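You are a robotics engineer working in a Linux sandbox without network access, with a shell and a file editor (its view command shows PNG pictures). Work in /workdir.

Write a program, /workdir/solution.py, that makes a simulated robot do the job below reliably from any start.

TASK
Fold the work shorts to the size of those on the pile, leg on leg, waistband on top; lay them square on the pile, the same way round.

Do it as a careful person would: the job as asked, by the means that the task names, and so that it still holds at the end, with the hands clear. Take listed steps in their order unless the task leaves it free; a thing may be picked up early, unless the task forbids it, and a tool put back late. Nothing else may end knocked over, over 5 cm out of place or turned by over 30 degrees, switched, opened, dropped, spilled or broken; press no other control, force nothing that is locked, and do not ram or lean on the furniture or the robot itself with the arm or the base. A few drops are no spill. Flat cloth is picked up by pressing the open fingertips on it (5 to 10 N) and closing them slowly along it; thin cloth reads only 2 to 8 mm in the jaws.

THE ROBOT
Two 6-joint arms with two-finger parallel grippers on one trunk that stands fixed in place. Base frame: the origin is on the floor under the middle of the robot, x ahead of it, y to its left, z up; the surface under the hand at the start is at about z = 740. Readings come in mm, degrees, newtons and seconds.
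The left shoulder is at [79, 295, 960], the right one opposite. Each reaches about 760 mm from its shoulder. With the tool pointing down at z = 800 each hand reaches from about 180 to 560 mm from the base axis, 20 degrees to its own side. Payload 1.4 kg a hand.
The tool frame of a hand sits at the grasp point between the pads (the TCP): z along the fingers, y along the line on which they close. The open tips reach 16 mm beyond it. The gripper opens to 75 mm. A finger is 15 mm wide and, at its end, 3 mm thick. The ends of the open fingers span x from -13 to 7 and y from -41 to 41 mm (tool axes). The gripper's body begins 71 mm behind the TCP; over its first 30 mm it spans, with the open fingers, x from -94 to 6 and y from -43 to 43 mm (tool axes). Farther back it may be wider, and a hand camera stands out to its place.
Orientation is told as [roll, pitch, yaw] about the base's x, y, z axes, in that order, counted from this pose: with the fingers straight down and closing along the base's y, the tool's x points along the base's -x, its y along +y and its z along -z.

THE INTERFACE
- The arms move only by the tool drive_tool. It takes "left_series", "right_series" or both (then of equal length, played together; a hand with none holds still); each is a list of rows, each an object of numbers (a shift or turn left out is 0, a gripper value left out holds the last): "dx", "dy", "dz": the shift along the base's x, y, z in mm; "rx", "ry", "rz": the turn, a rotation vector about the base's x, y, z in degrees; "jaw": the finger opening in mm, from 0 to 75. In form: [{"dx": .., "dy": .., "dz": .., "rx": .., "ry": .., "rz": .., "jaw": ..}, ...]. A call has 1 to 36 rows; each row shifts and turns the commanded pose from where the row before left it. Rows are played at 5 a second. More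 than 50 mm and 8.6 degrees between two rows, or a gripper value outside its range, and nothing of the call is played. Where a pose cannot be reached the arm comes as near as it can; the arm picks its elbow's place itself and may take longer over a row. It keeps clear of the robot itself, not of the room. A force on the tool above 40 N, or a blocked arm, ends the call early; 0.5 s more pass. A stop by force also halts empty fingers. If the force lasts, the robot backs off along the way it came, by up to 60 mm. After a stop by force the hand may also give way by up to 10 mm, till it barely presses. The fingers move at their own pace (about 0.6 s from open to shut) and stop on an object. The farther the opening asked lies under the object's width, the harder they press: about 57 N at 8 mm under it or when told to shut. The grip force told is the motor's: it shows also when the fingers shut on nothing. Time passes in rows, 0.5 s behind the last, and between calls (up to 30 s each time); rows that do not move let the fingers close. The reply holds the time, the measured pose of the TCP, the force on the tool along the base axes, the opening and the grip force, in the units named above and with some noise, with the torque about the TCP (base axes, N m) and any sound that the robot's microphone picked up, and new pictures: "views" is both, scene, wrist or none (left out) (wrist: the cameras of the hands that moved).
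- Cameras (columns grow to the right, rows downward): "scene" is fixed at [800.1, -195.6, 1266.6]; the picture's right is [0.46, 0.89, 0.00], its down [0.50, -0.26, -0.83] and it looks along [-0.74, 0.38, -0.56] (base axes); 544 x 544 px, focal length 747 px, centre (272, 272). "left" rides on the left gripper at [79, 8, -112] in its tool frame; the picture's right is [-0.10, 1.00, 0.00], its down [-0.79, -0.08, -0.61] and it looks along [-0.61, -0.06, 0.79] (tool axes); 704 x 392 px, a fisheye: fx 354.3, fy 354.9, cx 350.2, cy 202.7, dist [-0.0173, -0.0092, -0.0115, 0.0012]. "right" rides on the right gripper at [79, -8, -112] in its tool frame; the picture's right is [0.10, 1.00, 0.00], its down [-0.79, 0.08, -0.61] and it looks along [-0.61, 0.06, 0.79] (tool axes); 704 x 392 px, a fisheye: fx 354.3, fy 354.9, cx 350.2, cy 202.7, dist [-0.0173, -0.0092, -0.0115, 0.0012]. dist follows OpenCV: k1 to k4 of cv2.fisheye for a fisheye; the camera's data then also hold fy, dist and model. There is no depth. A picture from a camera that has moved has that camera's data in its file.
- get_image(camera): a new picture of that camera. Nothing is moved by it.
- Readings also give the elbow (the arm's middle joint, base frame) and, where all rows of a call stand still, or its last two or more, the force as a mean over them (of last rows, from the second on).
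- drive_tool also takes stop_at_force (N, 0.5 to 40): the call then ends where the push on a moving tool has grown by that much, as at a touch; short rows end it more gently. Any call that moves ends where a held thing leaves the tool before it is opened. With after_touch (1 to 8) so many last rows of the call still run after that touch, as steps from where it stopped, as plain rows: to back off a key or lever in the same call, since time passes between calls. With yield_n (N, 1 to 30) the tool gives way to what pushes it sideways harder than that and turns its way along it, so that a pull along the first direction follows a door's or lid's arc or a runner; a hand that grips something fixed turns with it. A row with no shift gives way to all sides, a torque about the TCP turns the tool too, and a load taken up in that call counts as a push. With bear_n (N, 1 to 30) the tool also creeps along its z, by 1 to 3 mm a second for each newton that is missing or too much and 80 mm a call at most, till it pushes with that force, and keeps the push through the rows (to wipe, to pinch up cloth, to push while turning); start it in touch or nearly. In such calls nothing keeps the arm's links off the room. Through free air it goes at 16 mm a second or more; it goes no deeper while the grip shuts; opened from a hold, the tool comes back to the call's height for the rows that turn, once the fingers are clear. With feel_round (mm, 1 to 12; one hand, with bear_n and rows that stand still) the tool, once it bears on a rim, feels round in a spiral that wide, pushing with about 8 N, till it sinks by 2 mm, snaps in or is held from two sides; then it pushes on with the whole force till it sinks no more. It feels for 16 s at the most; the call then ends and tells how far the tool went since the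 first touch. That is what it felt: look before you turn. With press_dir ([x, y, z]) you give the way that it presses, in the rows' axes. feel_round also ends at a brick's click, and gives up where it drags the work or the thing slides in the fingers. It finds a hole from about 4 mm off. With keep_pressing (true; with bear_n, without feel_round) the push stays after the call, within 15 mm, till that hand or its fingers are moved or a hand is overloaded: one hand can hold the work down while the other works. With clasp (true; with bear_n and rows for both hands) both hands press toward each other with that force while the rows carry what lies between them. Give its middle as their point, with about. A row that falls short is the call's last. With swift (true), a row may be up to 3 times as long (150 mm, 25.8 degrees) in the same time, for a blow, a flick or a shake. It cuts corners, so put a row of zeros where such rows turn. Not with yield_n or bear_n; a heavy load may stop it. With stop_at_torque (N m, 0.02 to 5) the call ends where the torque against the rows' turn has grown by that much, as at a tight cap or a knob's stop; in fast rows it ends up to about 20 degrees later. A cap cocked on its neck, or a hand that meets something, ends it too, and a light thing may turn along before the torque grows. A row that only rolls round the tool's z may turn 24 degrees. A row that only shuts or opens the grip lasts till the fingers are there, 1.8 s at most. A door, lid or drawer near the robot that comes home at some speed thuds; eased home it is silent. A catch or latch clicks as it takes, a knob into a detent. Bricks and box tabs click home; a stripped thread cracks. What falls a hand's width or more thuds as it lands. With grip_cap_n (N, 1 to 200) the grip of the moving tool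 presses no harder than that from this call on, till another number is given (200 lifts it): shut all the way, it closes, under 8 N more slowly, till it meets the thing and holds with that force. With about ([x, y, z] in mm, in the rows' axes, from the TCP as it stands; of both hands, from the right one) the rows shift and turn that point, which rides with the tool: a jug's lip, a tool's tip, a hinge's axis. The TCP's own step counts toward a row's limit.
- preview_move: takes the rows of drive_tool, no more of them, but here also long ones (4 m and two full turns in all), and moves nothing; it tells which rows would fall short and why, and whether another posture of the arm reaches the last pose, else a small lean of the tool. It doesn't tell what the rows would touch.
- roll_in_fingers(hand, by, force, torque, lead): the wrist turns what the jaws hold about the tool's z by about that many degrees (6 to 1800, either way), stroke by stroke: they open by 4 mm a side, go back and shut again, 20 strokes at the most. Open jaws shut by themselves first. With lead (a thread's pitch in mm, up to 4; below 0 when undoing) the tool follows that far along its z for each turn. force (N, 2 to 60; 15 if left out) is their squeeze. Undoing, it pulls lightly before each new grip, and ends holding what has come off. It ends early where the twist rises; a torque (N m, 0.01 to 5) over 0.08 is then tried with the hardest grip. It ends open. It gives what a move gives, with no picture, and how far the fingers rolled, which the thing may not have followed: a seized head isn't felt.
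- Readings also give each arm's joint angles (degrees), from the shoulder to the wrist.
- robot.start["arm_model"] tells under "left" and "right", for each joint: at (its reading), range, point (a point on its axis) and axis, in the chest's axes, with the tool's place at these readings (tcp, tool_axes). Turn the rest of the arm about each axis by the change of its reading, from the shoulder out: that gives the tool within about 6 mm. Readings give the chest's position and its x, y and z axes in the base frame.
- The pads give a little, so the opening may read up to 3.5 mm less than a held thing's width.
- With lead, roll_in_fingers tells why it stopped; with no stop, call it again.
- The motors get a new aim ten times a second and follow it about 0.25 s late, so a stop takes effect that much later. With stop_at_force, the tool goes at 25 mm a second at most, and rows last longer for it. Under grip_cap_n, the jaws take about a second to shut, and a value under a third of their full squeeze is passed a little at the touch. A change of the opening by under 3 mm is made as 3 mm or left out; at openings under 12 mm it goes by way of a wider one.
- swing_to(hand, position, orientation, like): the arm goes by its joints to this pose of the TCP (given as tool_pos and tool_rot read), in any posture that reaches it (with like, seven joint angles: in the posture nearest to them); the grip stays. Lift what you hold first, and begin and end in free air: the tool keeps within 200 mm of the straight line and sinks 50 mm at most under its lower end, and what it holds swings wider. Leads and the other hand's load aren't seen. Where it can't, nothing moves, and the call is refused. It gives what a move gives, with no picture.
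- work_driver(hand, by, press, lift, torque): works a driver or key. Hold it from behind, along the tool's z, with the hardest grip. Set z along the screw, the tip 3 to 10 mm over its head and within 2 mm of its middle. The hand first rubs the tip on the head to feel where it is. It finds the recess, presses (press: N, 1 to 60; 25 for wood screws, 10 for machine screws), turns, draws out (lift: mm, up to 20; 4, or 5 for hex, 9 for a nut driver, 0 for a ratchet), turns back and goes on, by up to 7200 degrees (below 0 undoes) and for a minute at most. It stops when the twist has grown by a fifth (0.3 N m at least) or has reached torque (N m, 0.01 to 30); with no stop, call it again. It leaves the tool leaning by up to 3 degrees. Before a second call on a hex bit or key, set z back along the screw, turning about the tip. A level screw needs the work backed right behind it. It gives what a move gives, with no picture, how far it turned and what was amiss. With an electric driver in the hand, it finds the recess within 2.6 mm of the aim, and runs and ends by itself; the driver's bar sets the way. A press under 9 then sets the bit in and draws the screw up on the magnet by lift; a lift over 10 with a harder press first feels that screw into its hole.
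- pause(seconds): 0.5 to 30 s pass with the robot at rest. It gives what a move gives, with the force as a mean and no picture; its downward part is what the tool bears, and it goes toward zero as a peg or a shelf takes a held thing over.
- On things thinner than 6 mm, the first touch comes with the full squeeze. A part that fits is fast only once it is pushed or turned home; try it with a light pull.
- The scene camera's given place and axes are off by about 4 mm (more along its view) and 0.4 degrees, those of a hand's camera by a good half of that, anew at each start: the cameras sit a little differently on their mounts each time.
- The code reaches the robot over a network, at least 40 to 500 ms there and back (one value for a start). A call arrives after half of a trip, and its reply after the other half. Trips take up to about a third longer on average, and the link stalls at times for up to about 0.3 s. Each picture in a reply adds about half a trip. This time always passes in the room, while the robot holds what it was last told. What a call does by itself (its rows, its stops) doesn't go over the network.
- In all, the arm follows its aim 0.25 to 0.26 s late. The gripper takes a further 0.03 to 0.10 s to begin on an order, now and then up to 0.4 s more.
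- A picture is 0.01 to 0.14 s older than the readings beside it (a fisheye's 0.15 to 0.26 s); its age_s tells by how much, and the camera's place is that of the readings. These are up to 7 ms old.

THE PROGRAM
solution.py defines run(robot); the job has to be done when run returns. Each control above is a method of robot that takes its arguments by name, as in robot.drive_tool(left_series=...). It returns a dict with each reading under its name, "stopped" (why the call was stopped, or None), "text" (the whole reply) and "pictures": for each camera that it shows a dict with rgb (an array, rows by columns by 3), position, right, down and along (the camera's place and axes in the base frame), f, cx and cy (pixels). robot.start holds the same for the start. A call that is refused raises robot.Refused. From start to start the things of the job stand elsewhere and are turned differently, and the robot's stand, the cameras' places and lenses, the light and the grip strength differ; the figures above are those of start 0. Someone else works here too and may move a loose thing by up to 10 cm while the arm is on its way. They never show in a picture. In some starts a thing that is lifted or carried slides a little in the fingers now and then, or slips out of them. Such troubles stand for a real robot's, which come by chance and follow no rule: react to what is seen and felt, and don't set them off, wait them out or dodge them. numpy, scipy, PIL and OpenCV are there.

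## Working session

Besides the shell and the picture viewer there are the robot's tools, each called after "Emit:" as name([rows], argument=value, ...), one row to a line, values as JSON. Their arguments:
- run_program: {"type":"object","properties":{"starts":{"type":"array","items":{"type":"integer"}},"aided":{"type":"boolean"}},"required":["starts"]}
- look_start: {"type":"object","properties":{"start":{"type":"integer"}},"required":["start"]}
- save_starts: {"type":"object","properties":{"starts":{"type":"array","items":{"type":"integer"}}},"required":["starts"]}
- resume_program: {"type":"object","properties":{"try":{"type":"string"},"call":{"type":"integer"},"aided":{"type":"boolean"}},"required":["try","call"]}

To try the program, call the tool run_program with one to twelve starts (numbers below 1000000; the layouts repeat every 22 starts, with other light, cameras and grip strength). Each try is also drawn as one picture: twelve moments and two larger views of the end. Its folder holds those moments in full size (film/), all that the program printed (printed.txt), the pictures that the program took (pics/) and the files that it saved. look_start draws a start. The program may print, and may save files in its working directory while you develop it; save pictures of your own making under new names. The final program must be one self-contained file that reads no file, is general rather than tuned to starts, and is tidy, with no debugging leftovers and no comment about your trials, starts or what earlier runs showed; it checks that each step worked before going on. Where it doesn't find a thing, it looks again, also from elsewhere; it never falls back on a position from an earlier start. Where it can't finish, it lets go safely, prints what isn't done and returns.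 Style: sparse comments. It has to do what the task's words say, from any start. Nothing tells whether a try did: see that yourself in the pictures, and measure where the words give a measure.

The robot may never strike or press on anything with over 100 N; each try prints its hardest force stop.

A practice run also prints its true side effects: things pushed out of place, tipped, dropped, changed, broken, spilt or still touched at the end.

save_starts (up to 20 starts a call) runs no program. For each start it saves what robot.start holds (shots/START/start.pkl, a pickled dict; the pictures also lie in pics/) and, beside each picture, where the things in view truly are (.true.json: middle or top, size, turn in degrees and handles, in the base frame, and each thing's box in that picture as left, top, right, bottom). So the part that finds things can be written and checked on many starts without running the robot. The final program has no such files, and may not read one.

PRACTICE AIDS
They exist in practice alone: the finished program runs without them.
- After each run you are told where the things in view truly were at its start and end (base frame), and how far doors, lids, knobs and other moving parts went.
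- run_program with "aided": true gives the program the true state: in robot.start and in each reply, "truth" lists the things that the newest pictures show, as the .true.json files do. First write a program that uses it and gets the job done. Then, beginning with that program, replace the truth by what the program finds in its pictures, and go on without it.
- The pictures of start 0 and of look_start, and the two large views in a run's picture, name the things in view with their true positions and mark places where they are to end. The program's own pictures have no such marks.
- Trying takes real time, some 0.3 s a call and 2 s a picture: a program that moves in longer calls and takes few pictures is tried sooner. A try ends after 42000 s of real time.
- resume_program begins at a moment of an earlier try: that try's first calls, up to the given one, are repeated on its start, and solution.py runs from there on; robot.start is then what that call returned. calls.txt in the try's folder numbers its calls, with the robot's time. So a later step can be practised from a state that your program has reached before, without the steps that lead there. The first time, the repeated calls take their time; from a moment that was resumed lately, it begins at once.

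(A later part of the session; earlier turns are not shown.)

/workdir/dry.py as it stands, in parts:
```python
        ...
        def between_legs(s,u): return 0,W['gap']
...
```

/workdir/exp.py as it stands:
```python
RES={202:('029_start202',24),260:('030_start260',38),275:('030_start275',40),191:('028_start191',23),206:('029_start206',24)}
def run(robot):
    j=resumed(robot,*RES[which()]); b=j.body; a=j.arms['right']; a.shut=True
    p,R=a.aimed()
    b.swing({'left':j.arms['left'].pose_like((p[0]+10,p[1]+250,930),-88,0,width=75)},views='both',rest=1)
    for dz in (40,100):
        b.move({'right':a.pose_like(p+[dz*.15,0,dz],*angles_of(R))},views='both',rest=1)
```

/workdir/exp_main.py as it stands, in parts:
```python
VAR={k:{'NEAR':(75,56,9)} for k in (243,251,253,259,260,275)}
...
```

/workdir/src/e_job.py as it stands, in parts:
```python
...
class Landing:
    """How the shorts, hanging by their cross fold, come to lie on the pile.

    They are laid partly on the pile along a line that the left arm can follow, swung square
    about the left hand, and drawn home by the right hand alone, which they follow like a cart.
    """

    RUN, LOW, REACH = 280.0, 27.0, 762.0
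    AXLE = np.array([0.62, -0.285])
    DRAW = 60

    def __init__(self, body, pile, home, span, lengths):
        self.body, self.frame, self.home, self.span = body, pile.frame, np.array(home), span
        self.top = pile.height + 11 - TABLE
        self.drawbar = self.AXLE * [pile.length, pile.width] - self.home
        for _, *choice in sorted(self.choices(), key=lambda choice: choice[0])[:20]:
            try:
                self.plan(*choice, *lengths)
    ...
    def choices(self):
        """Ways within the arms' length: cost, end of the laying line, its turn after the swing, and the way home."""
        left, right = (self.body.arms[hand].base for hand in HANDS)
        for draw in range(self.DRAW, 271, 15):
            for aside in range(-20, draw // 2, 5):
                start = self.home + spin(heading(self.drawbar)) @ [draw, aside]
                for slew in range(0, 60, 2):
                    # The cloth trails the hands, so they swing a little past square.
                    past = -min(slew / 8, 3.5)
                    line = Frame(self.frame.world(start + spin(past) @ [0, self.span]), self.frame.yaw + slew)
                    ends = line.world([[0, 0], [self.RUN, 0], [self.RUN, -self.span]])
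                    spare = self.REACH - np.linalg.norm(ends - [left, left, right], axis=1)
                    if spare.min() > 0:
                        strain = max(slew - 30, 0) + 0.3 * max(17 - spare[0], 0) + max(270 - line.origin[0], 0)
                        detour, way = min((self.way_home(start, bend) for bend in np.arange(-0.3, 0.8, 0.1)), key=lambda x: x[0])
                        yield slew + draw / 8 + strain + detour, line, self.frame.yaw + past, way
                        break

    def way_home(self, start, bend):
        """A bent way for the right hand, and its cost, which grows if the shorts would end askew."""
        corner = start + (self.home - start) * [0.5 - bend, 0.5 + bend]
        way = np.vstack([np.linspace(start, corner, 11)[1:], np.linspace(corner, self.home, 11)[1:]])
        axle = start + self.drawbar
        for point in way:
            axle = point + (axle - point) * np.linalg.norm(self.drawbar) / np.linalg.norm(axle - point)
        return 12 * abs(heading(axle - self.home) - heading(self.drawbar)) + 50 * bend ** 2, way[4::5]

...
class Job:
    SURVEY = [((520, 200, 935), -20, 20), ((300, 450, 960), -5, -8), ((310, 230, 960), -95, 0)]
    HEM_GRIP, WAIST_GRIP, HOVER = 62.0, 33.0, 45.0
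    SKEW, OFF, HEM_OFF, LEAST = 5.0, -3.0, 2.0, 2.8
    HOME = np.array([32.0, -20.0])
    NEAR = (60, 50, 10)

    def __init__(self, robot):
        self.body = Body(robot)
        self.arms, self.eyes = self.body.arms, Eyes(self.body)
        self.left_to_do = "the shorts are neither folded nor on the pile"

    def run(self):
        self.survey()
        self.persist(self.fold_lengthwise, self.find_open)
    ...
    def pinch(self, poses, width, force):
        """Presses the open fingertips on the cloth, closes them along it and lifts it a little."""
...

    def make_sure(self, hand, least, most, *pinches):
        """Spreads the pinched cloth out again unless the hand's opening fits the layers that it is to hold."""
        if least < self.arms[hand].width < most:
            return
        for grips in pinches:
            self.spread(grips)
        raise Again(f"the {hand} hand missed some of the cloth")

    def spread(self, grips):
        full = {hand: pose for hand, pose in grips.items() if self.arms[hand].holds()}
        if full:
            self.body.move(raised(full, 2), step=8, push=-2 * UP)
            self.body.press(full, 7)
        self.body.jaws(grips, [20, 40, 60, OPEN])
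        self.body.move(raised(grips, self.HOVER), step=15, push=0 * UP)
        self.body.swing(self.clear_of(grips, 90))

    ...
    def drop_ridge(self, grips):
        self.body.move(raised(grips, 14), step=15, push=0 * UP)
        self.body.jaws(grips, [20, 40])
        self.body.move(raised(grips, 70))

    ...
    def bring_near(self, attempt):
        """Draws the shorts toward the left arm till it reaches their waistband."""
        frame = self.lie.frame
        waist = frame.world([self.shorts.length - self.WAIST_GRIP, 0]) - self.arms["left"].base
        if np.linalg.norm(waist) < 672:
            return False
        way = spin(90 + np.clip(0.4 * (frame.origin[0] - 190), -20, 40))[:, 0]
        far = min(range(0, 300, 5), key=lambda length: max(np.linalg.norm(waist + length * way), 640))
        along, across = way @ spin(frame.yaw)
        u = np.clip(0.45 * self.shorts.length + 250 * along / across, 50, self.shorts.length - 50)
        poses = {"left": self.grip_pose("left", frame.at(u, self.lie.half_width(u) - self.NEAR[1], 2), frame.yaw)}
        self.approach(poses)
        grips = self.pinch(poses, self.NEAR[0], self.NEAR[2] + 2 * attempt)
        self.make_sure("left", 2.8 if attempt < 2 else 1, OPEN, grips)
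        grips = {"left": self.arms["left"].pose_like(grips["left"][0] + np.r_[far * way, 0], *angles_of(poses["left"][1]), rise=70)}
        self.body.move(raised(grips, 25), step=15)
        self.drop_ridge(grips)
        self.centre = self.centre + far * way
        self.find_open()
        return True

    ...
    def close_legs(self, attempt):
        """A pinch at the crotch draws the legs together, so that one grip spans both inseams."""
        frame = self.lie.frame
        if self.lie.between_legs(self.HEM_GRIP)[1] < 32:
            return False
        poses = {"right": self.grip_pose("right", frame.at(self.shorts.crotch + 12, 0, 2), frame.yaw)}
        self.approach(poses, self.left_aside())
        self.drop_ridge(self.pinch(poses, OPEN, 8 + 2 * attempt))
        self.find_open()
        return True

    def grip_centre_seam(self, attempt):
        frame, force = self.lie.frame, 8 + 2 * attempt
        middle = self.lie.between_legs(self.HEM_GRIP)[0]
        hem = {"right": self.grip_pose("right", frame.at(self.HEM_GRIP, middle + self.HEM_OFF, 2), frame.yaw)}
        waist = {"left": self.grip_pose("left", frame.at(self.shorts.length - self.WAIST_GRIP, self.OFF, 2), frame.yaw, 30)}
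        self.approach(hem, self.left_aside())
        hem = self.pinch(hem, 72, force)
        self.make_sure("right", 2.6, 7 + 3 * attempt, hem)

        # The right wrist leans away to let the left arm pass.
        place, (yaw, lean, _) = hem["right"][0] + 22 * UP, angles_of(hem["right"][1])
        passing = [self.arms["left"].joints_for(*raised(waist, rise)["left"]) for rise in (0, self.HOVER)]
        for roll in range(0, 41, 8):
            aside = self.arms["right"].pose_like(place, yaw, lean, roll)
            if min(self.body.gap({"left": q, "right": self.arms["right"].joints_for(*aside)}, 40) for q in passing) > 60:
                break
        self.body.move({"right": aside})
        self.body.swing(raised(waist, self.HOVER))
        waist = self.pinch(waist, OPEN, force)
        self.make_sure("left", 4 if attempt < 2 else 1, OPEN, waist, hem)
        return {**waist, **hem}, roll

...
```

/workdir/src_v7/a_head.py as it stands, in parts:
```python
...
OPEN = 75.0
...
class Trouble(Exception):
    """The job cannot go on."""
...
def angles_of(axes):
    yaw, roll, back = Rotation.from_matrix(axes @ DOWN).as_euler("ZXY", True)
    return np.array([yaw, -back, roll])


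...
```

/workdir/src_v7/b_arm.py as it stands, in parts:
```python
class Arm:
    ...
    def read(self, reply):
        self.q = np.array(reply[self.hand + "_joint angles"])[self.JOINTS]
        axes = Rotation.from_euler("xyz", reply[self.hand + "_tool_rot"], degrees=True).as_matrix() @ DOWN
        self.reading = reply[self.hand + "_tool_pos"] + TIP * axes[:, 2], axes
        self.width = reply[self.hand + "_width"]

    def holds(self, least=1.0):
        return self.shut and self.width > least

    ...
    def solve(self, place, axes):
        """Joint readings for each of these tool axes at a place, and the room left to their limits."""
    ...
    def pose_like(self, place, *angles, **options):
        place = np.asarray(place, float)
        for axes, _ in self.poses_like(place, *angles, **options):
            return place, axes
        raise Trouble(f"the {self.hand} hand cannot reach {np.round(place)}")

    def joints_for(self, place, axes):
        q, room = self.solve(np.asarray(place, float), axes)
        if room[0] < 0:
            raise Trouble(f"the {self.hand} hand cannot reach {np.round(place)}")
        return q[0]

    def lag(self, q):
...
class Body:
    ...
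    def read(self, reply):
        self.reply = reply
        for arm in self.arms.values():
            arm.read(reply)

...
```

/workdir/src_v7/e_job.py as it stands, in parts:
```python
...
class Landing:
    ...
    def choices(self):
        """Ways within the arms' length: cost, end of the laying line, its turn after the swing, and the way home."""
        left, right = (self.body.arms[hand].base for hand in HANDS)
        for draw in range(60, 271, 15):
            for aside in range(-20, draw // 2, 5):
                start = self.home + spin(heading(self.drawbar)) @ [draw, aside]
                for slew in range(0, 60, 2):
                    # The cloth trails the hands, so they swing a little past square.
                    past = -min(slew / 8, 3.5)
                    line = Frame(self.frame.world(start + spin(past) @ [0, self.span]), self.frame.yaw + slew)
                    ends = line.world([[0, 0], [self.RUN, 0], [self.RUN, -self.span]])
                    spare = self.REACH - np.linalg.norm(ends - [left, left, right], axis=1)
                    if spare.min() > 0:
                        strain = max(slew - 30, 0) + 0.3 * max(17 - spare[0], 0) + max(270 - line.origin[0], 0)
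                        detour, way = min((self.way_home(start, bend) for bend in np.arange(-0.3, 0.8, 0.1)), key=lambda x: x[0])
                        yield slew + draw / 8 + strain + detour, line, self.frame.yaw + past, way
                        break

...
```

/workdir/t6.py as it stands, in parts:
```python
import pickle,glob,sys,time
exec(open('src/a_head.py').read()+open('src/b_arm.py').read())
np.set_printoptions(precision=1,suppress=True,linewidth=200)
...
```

```bash
cd /workdir && cp exp_main.py exp.py && python3 - <<'E'
import re
def rep(s,a,b):
    assert s.count(a)>=1,a
    return s.replace(a,b)
p='src/e_job.py'; s=open(p).read()
s=rep(s,"\n    NEAR = (60, 50, 10)","")
s=rep(s,"self.NEAR[1], 2), frame.yaw)}","50, 2), frame.yaw)}")
s=rep(s,"self.pinch(poses, self.NEAR[0], self.NEAR[2] + 2 * attempt)","self.pinch(poses, 60, 10 + 2 * attempt)")
s=rep(s,"def make_sure(self, hand, least, most, *pinches):","def make_sure(self, hand, least, *pinches):")
s=rep(s,"if least < self.arms[hand].width < most:","if self.arms[hand].holds(least):")
s=rep(s,", OPEN, grips)",", grips)")
s=rep(s,"2.6, 7 + 3 * attempt, hem)","2.6, hem)")
s=rep(s,", OPEN, waist, hem)",", waist, hem)")
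s=rep(s,"""        frame = self.lie.frame
        if self.lie.between_legs(self.HEM_GRIP)[1] < 32:
            return False""","""        frame, gap = self.lie.frame, self.lie.between_legs(self.HEM_GRIP)[1]
        if gap < 32:
            return False""")
s=rep(s,"self.drop_ridge(self.pinch(poses, OPEN, 8 + 2 * attempt))","self.drop_ridge(self.pinch(poses, min(gap + 8, OPEN), 8 + 2 * attempt))")
s=rep(s,"5.0, -3.0, 2.0, 2.8","5.0, -3.0, 4.0, 2.8")
s=rep(s,"AXLE = np.array([0.62, -0.285])\n    DRAW = 60","AXLE = np.array([0.57, -0.305])")
s=rep(s,"range(self.DRAW, 271, 15)","range(60, 271, 15)")
s=rep(s,"+ 50 * bend ** 2","+ 70 * bend ** 2")
open(p,'w').write(s)
p='src/b_arm.py'; s=open(p).read()
s=rep(s,"""        q, room = self.solve(np.asarray(place, float), axes)
        if room[0] < 0:
            raise Trouble(f"the {self.hand} hand cannot reach {np.round(place)}")
        return q[0]
""","""        \"\"\"Joint readings for a pose; where that is out of reach, the tool turns as little as it must.\"\"\"
        q, room = self.solve(np.asarray(place, float), axes)
        if room[0] < 0:
            q, _ = self.solve(*self.pose_like(place, *angles_of(axes)))
        return q[0]
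""")
open(p,'w').write(s)
p='exp.py'; s=open(p).read()
s=re.sub(r"^VAR=.*","VAR={}",s,count=1)
open(p,'w').write(s)
E
cp exp.py exp_main.py; sh mk.sh; python3 dry.py 1 9 11 17 18 0 10; N=1 python3 dry.py 31 53 75 97
```

```text
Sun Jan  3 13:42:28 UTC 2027
START 1 [240. -70.] (464, -594, -81) [ 436. -332.] 30.0 [ 99. 151.] [69. 45.]
START 9 [240. -70.] (437, -601, -93) [ 463. -338.] 46.0 [ 99. 151.] [69. 45.]
START 11 [190. -70.] (457, -582, -79) [ 414. -352.] 26.0 [ 88. 121.] [53. 49.]
START 17 [240.  30.] (410, -508, -93) [ 366. -344.] 32.0 [37. 47.] [18. 24.]
START 18 [190. -70.] (374, -576, -91) [ 363. -368.] 32.0 [74. 95.] [37. 47.]
START 0 [190.  80.] (331, -448, -99) [ 299. -279.] 16.0 [37. 47.] [18. 24.]
START 10 [190. -20.] (422, -550, -102) [ 415. -372.] 52.0 [46. 59.] [23. 30.]
START 31 [239. -69.] (437, -601, -93) [ 463. -338.] 46.0 [ 99. 151.] [69. 45.]
START 53 [240. -72.] (437, -601, -93) [ 473. -306.] 44.0 [105. 184.] [84. 37.]
START 75 [238. -69.] (437, -601, -93) [ 464. -319.] 44.0 [100. 169.] [80. 34.] gap (27, 'carry:976/fold_across:1105')
START 97 [239. -68.] (437, -601, -93) [ 466. -318.] 44.0 [100. 169.] [80. 34.]
```

```bash
cd /workdir && V=1 N=1 python3 dry.py 75 | tail -22 | cut -c1-220; grep -h "gap" runs/027_start*/out.txt | cut -c1-150 | head -30; grep -h '!!' runs/02[3-7]_*/out.txt | head; for d in runs/029_* runs/030_*; do echo -n "$(grep -ohE 'gap -?[0-9]+' $d/out.txt | cut -c5- | sort -n | head -1) "; done
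```

```text
  play 15 approach:935/fold_across:1091 gap 189 189 clear 167 wall 120 201 l [385. 240. 874.][-70.  32.  -0.] r [450. -56. 874.][-74.  -3.   0.]
  play 3 approach:936/fold_across:1091 gap 112 112 clear 71 wall 506 751 l [385. 190. 789.][-70.  46.  -0.] r [450.  -6. 789.][-70.   0.   0.]
  play 2 pinch:947/fold_across:1092 gap 112 113 clear 44 wall 507 790 l [385. 190. 762.][-70.  46.  -0.] r [450.  -6. 762.][-70.   0.   0.]
  play 4 pinch:949/fold_across:1092 gap 113 113 clear 26 wall 507 790 l [385. 190. 744.][-70.  46.  -0.] r [450.  -6. 744.][-70.   0.   0.]
  play 3 pinch:950/fold_across:1092 gap 113 113 clear 26 wall 507 790 l [385. 190. 744.][-70.  46.  -0.] r [450.  -6. 744.][-70.   0.   0.]
  play 4 pinch:955/fold_across:1092 gap 108 108 clear 33 wall 507 790 l [385. 190. 774.][-70.  46.  -0.] r [450.  -6. 774.][-70.   0.   0.]
  play 24 carry:976/fold_across:1098 gap 105 105 clear 75 wall 499 580 l [ 515.   20. 1029.][-70.  46.  20.] r [ 584. -173. 1029.][-70.   0.  38.]
  play 11 carry:976/fold_across:1105 gap 27 31 clear 250 wall 467 539 l [ 680. -140. 1029.][-58.  58.  83.] r [ 811. -299. 1029.][-34.  69.  83.]
  play 15 fold_across:1107/persist:824 gap 29 121 clear 134 wall 261 332 l [ 556. -242.  898.][-58.  55.  71.] r [ 688. -401.  898.][-54.   3.  71.]
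  play 14 fold_across:1108/persist:824 gap 123 135 clear 29 wall 183 258 l [ 464. -319.  799.][-50.  64. -13.] r [ 595. -477.  799.][-50.   3.  53.]
  play 22 fold_across:1109/persist:824 gap 80 80 clear 24 wall 184 258 l [ 464. -319.  799.][-98.  46.  47.] r [ 436. -522.  799.][-98.   0.  35.]
  play 9 release:1130/fold_across:1110 gap 94 165 clear 68 wall 518 702 l [ 471. -229.  909.][-98.  46.  47.]
  play 6 carry:976/draw_home:1119 gap 177 238 clear 99 wall 148 238 r [ 421. -589.  799.][-94.   0.  35.]
  play 6 carry:976/draw_home:1119 gap 246 249 clear 99 wall 78 170 r [ 405. -656.  799.][-94.   0.  35.]
  play 4 carry:976/draw_home:1119 gap 250 254 clear 99 wall 62 155 r [ 364. -669.  799.][-94.   0.  35.]
  play 4 carry:976/draw_home:1119 gap 254 256 clear 99 wall 57 153 r [ 323. -683.  799.][-94.   3.  35.]
  play 8 release:1130/fold_across:1112 gap 256 257 clear 102 wall 57 153 r [ 290. -661.  909.][-94.   3.  35.]
  play 14 inspect:1134/run:819 gap 274 484 clear 154 wall 619 785 l [400. 150. 960.][-30.  10.  -0.]
  play 6 look:839/look_at_pile:852 gap 458 458 clear 201 wall 91 183 r [ 436. -473.  990.][-98. -13.  18.]
  play 4 look:839/look_at_pile:852 gap 473 479 clear 256 wall 90 175 r [ 436. -622.  990.][-106.  -13.   30.]
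  play 15 inspect:1136/run:819 gap 209 209 clear 81 wall 124 205 r [ 330. -200.  990.][-0.  9. -0.]
START 75 [238. -69.] (437, -601, -93) [ 464. -319.] 44.0 [100. 169.] [80. 34.] gap (27, 'carry:976/fold_across:1105')
#1 t 1.7 real 1 rows 5 gap 261 
#2 t 3.7 real 2 rows 6 gap 133 
#3 t 5.3 real 3 rows 4 gap 99 
#4 t 6.7 real 5 rows 3 gap 127 
#5 t 7.8 real 5 rows 2 gap 97 
#6 t 10.0 real 8 rows 9 gap -12 
#7 t 12.2 real 9 rows 4 gap -11 
#8 t 14.3 real 11 rows 3 gap -11 
#9 t 17.4 real 12 rows 6 gap 99 
#10 t 19.2 real 14 rows 5 gap 135 
#11 t 20.8 real 15 rows 4 gap 99 
#12 t 22.2 real 16 rows 3 gap 127 
#13 t 23.7 real 17 rows 2 gap 97 
#14 t 25.9 real 19 rows 9 gap -5 
#15 t 28.1 real 21 rows 4 gap -6 
#16 t 30.1 real 22 rows 3 gap -6 
#17 t 32.9 real 24 rows 5 gap 99 
#18 t 34.6 real 25 rows 5 gap 134 
#19 t 36.2 real 26 rows 4 gap 96 
#20 t 37.6 real 27 rows 3 gap 126 
#21 t 38.9 real 28 rows 2 gap 97 
    !! right hand out of reach, approached as far as the arm can: row 2 (row 2: the arm would meet the other arm; short by 24.0 mm and 0.0 degrees)
    !! right hand out of reach, approached as far as the arm can: row 1 (row 1: the arm would meet the other arm; short by 28.0 mm and 1.0 degrees)
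    !! right hand out of reach, approached as far as the arm can: row 1 (row 1: the arm would meet the other arm; short by 23.0 mm and 0.0 degrees)
    !! right hand out of reach, approached as far as the arm can: row 7 (row 7: the arm would meet the other arm; short by 7.0 mm and 2.0 degrees)
    !! right hand out of reach, approached as far as the arm can: row 2 (row 2: the arm would meet the other arm; short by 14.0 mm and 3.0 degrees)
    !! right hand out of reach, approached as far as the arm can: row 1 (row 1: the arm would meet the other arm; short by 10.0 mm and 2.0 degrees)
    !! right hand out of reach, approached as far as the arm can: row 7 (row 7: the arm would meet the other arm; short by 9.0 mm and 2.0 degrees)
    !! right hand out of reach, approached as far as the arm can: row 2 (row 2: the arm would meet the other arm; short by 18.0 mm and 4.0 degrees)
    !! right hand out of reach, approached as far as the arm can: row 1 (row 1: the arm would meet the other arm; short by 11.0 mm and 2.0 degrees)
67 68 75 66 43 63 58 61 62 64 62 80 66 55 69 75 67 61 60 62 153 80 68 67 
```

Emit:
run_program(starts=[276,278,280,281,283,284,286,288,289,290,292,295], aided=true)

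```text
start 276: the program ran to its end; ended at 280 s after 85 calls; force stops 0; side effects: none; picture: runs/035_start276/film.png
truly, at the start (base frame, mm): work shorts middle [428.0, 80.0, 743.0], its own corners (two of the hem, then the upper outer ends) [[190.0, 397.0, 747.0], [190.0, -237.0, 746.0], [670.0, -118.0, 747.0], [669.0, 275.0, 751.0]], the middle of its top edge [670.0, 80.0, 742.0], 100% lying open; folded work shorts middle [361.0, -455.0, 764.0], turned -94.0 degrees; folded work shorts middle [367.0, -449.0, 748.0], turned -96.0 degrees
truly, at the end (base frame, mm): work shorts middle [339.0, -435.0, 784.0], its own corners (two of the hem, then the upper outer ends) [[358.0, -435.0, 777.0], [366.0, -611.0, 773.0], [473.0, -480.0, 785.0], [532.0, -464.0, 770.0]], the middle of its top edge [492.0, -296.0, 790.0], 31% lying open; folded work shorts middle [361.0, -455.0, 764.0], turned -94.0 degrees; folded work shorts middle [367.0, -449.0, 748.0], turned -96.0 degrees

start 278: the program ran to its end; ended at 240 s after 67 calls; force stops 0; side effects: none; picture: runs/035_start278/film.png
truly, at the start (base frame, mm): work shorts middle [428.0, -20.0, 743.0], its own corners (two of the hem, then the upper outer ends) [[190.0, 297.0, 747.0], [190.0, -337.0, 746.0], [670.0, -218.0, 747.0], [669.0, 175.0, 751.0]], the middle of its top edge [670.0, -20.0, 742.0], 100% lying open; folded work shorts middle [426.0, -531.0, 764.0], turned -88.0 degrees; folded work shorts middle [431.0, -525.0, 748.0], turned -91.0 degrees
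truly, at the end (base frame, mm): work shorts middle [404.0, -505.0, 782.0], its own corners (two of the hem, then the upper outer ends) [[521.0, -639.0, 782.0], [493.0, -666.0, 773.0], [551.0, -552.0, 799.0], [534.0, -544.0, 773.0]], the middle of its top edge [537.0, -378.0, 775.0], 30% lying open; folded work shorts middle [426.0, -532.0, 764.0], turned -88.0 degrees; folded work shorts middle [431.0, -525.0, 748.0], turned -91.0 degrees

start 280: the program ran to its end; ended at 206 s after 66 calls; force stops 0; side effects: none; picture: runs/035_start280/film.png
truly, at the start (base frame, mm): work shorts middle [428.0, -20.0, 743.0], its own corners (two of the hem, then the upper outer ends) [[190.0, 297.0, 747.0], [190.0, -337.0, 746.0], [670.0, -218.0, 747.0], [669.0, 175.0, 751.0]], the middle of its top edge [670.0, -20.0, 742.0], 100% lying open
truly, at the end (base frame, mm): work shorts middle [303.0, -499.0, 781.0], its own corners (two of the hem, then the upper outer ends) [[419.0, -648.0, 782.0], [392.0, -662.0, 766.0], [450.0, -535.0, 792.0], [450.0, -516.0, 776.0]], the middle of its top edge [419.0, -343.0, 782.0], 31% lying open; folded work shorts middle [318.0, -519.0, 764.0], turned -86.0 degrees; folded work shorts middle [323.0, -513.0, 748.0], turned -89.0 degrees

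start 281: the program ran to its end; ended at 228 s after 82 calls; force stops 0; side effects: none; picture: runs/035_start281/film.png
truly, at the start (base frame, mm): work shorts middle [478.0, 30.0, 743.0], its own corners (two of the hem, then the upper outer ends) [[240.0, 347.0, 747.0], [240.0, -287.0, 746.0], [720.0, -168.0, 747.0], [719.0, 225.0, 751.0]], the middle of its top edge [720.0, 30.0, 742.0], 100% lying open; folded work shorts middle [410.0, -508.0, 764.0], turned -93.0 degrees; folded work shorts middle [416.0, -502.0, 748.0], turned -95.0 degrees
truly, at the end (base frame, mm): work shorts middle [395.0, -489.0, 781.0], its own corners (two of the hem, then the upper outer ends) [[481.0, -658.0, 776.0], [439.0, -673.0, 773.0], [543.0, -540.0, 790.0], [530.0, -556.0, 779.0]], the middle of its top edge [547.0, -368.0, 775.0], 32% lying open; folded work shorts middle [410.0, -508.0, 764.0], turned -92.0 degrees; folded work shorts middle [416.0, -502.0, 748.0], turned -95.0 degrees

start 283: the program ran to its end; ended at 205 s after 71 calls; force stops 0; side effects: none; picture: runs/035_start283/film.png
truly, at the start (base frame, mm): work shorts middle [428.0, -20.0, 743.0], its own corners (two of the hem, then the upper outer ends) [[190.0, 297.0, 747.0], [190.0, -337.0, 746.0], [670.0, -218.0, 747.0], [669.0, 175.0, 751.0]], the middle of its top edge [670.0, -20.0, 742.0], 100% lying open
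truly, at the end (base frame, mm): work shorts middle [343.0, -538.0, 781.0], its own corners (two of the hem, then the upper outer ends) [[374.0, -726.0, 784.0], [359.0, -725.0, 770.0], [465.0, -627.0, 794.0], [461.0, -627.0, 773.0]], the middle of its top edge [517.0, -460.0, 774.0], 31% lying open; folded work shorts middle [350.0, -552.0, 764.0], turned -106.0 degrees; folded work shorts middle [357.0, -547.0, 748.0], turned -109.0 degrees

start 284: the program ran to its end; ended at 202 s after 68 calls; force stops 0; side effects: none; picture: runs/035_start284/film.png
truly, at the start (base frame, mm): work shorts middle [428.0, -20.0, 743.0], its own corners (two of the hem, then the upper outer ends) [[190.0, 297.0, 747.0], [190.0, -337.0, 746.0], [670.0, -218.0, 747.0], [669.0, 175.0, 751.0]], the middle of its top edge [670.0, -20.0, 742.0], 100% lying open
truly, at the end (base frame, mm): work shorts middle [385.0, -543.0, 781.0], its own corners (two of the hem, then the upper outer ends) [[466.0, -717.0, 782.0], [457.0, -707.0, 773.0], [529.0, -595.0, 794.0], [526.0, -595.0, 774.0]], the middle of its top edge [532.0, -418.0, 777.0], 30% lying open; folded work shorts middle [405.0, -562.0, 764.0], turned -92.0 degrees; folded work shorts middle [411.0, -556.0, 748.0], turned -94.0 degrees

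start 286: the program ran to its end; ended at 227 s after 67 calls; force stops 0; side effects: none; picture: runs/035_start286/film.png
truly, at the start (base frame, mm): work shorts middle [428.0, 80.0, 743.0], its own corners (two of the hem, then the upper outer ends) [[190.0, 397.0, 747.0], [190.0, -237.0, 746.0], [670.0, -118.0, 747.0], [669.0, 275.0, 751.0]], the middle of its top edge [670.0, 80.0, 742.0], 100% lying open; folded work shorts middle [331.0, -448.0, 764.0], turned -99.0 degrees; folded work shorts middle [337.0, -443.0, 748.0], turned -102.0 degrees
truly, at the end (base frame, mm): work shorts middle [319.0, -430.0, 782.0], its own corners (two of the hem, then the upper outer ends) [[399.0, -590.0, 779.0], [363.0, -616.0, 770.0], [454.0, -507.0, 787.0], [447.0, -491.0, 773.0]], the middle of its top edge [474.0, -318.0, 777.0], 31% lying open; folded work shorts middle [331.0, -448.0, 764.0], turned -99.0 degrees; folded work shorts middle [337.0, -443.0, 748.0], turned -102.0 degrees

start 288: the program ran to its end; ended at 201 s after 66 calls; force stops 0; side effects: none; picture: runs/035_start288/film.png
truly, at the start (base frame, mm): work shorts middle [428.0, -20.0, 743.0], its own corners (two of the hem, then the upper outer ends) [[190.0, 297.0, 747.0], [190.0, -337.0, 746.0], [670.0, -218.0, 747.0], [669.0, 175.0, 751.0]], the middle of its top edge [670.0, -20.0, 742.0], 100% lying open; folded work shorts middle [338.0, -514.0, 764.0], turned -86.0 degrees; folded work shorts middle [343.0, -507.0, 748.0], turned -88.0 degrees
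truly, at the end (base frame, mm): work shorts middle [328.0, -492.0, 782.0], its own corners (two of the hem, then the upper outer ends) [[455.0, -627.0, 773.0], [416.0, -657.0, 769.0], [474.0, -536.0, 793.0], [458.0, -548.0, 776.0]], the middle of its top edge [461.0, -368.0, 773.0], 31% lying open; folded work shorts middle [338.0, -514.0, 764.0], turned -86.0 degrees; folded work shorts middle [343.0, -507.0, 748.0], turned -88.0 degrees

start 289: the program ran to its end; ended at 202 s after 67 calls; force stops 0; side effects: none; picture: runs/035_start289/film.png
truly, at the start (base frame, mm): work shorts middle [428.0, -20.0, 743.0], its own corners (two of the hem, then the upper outer ends) [[190.0, 297.0, 747.0], [190.0, -337.0, 746.0], [670.0, -218.0, 747.0], [669.0, 175.0, 751.0]], the middle of its top edge [670.0, -20.0, 742.0], 100% lying open; folded work shorts middle [446.0, -542.0, 764.0], turned -95.0 degrees; folded work shorts middle [452.0, -537.0, 748.0], turned -98.0 degrees
truly, at the end (base frame, mm): work shorts middle [425.0, -519.0, 781.0], its own corners (two of the hem, then the upper outer ends) [[518.0, -681.0, 782.0], [501.0, -694.0, 774.0], [568.0, -584.0, 792.0], [560.0, -574.0, 775.0]], the middle of its top edge [570.0, -394.0, 784.0], 30% lying open; folded work shorts middle [446.0, -542.0, 764.0], turned -95.0 degrees; folded work shorts middle [452.0, -537.0, 748.0], turned -98.0 degrees

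start 290: the program ran to its end; ended at 213 s after 70 calls; force stops 0; side effects: none; picture: runs/035_start290/film.png
truly, at the start (base frame, mm): work shorts middle [428.0, -20.0, 743.0], its own corners (two of the hem, then the upper outer ends) [[190.0, 297.0, 747.0], [190.0, -337.0, 746.0], [670.0, -218.0, 747.0], [669.0, 175.0, 751.0]], the middle of its top edge [670.0, -20.0, 742.0], 100% lying open; folded work shorts middle [412.0, -527.0, 764.0], turned -80.0 degrees; folded work shorts middle [416.0, -520.0, 748.0], turned -82.0 degrees
truly, at the end (base frame, mm): work shorts middle [390.0, -508.0, 782.0], its own corners (two of the hem, then the upper outer ends) [[509.0, -650.0, 783.0], [477.0, -678.0, 772.0], [547.0, -528.0, 786.0], [531.0, -528.0, 774.0]], the middle of its top edge [494.0, -353.0, 773.0], 31% lying open; folded work shorts middle [411.0, -527.0, 764.0], turned -80.0 degrees; folded work shorts middle [416.0, -520.0, 748.0], turned -82.0 degrees

start 292: the program ran to its end; ended at 206 s after 67 calls; force stops 0; side effects: none; picture: runs/035_start292/film.png
truly, at the start (base frame, mm): work shorts middle [428.0, 80.0, 743.0], its own corners (two of the hem, then the upper outer ends) [[190.0, 397.0, 747.0], [190.0, -237.0, 746.0], [670.0, -118.0, 747.0], [669.0, 275.0, 751.0]], the middle of its top edge [670.0, 80.0, 742.0], 100% lying open; folded work shorts middle [320.0, -429.0, 764.0], turned -90.0 degrees; folded work shorts middle [326.0, -423.0, 748.0], turned -93.0 degrees
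truly, at the end (base frame, mm): work shorts middle [303.0, -426.0, 781.0], its own corners (two of the hem, then the upper outer ends) [[389.0, -593.0, 776.0], [376.0, -591.0, 766.0], [446.0, -476.0, 794.0], [454.0, -466.0, 777.0]], the middle of its top edge [442.0, -284.0, 781.0], 31% lying open; folded work shorts middle [320.0, -429.0, 764.0], turned -90.0 degrees; folded work shorts middle [326.0, -423.0, 748.0], turned -93.0 degrees

start 295: the program ran to its end; ended at 273 s after 82 calls; force stops 0; side effects: none; picture: runs/035_start295/film.png
truly, at the start (base frame, mm): work shorts middle [478.0, -70.0, 743.0], its own corners (two of the hem, then the upper outer ends) [[240.0, 247.0, 747.0], [240.0, -387.0, 746.0], [720.0, -268.0, 747.0], [719.0, 125.0, 751.0]], the middle of its top edge [720.0, -70.0, 742.0], 100% lying open; folded work shorts middle [437.0, -601.0, 764.0], turned -93.0 degrees
truly, at the end (base frame, mm): work shorts middle [426.0, -567.0, 782.0], its own corners (two of the hem, then the upper outer ends) [[534.0, -727.0, 772.0], [485.0, -738.0, 773.0], [573.0, -618.0, 791.0], [572.0, -591.0, 777.0]], the middle of its top edge [556.0, -426.0, 785.0], 32% lying open
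```

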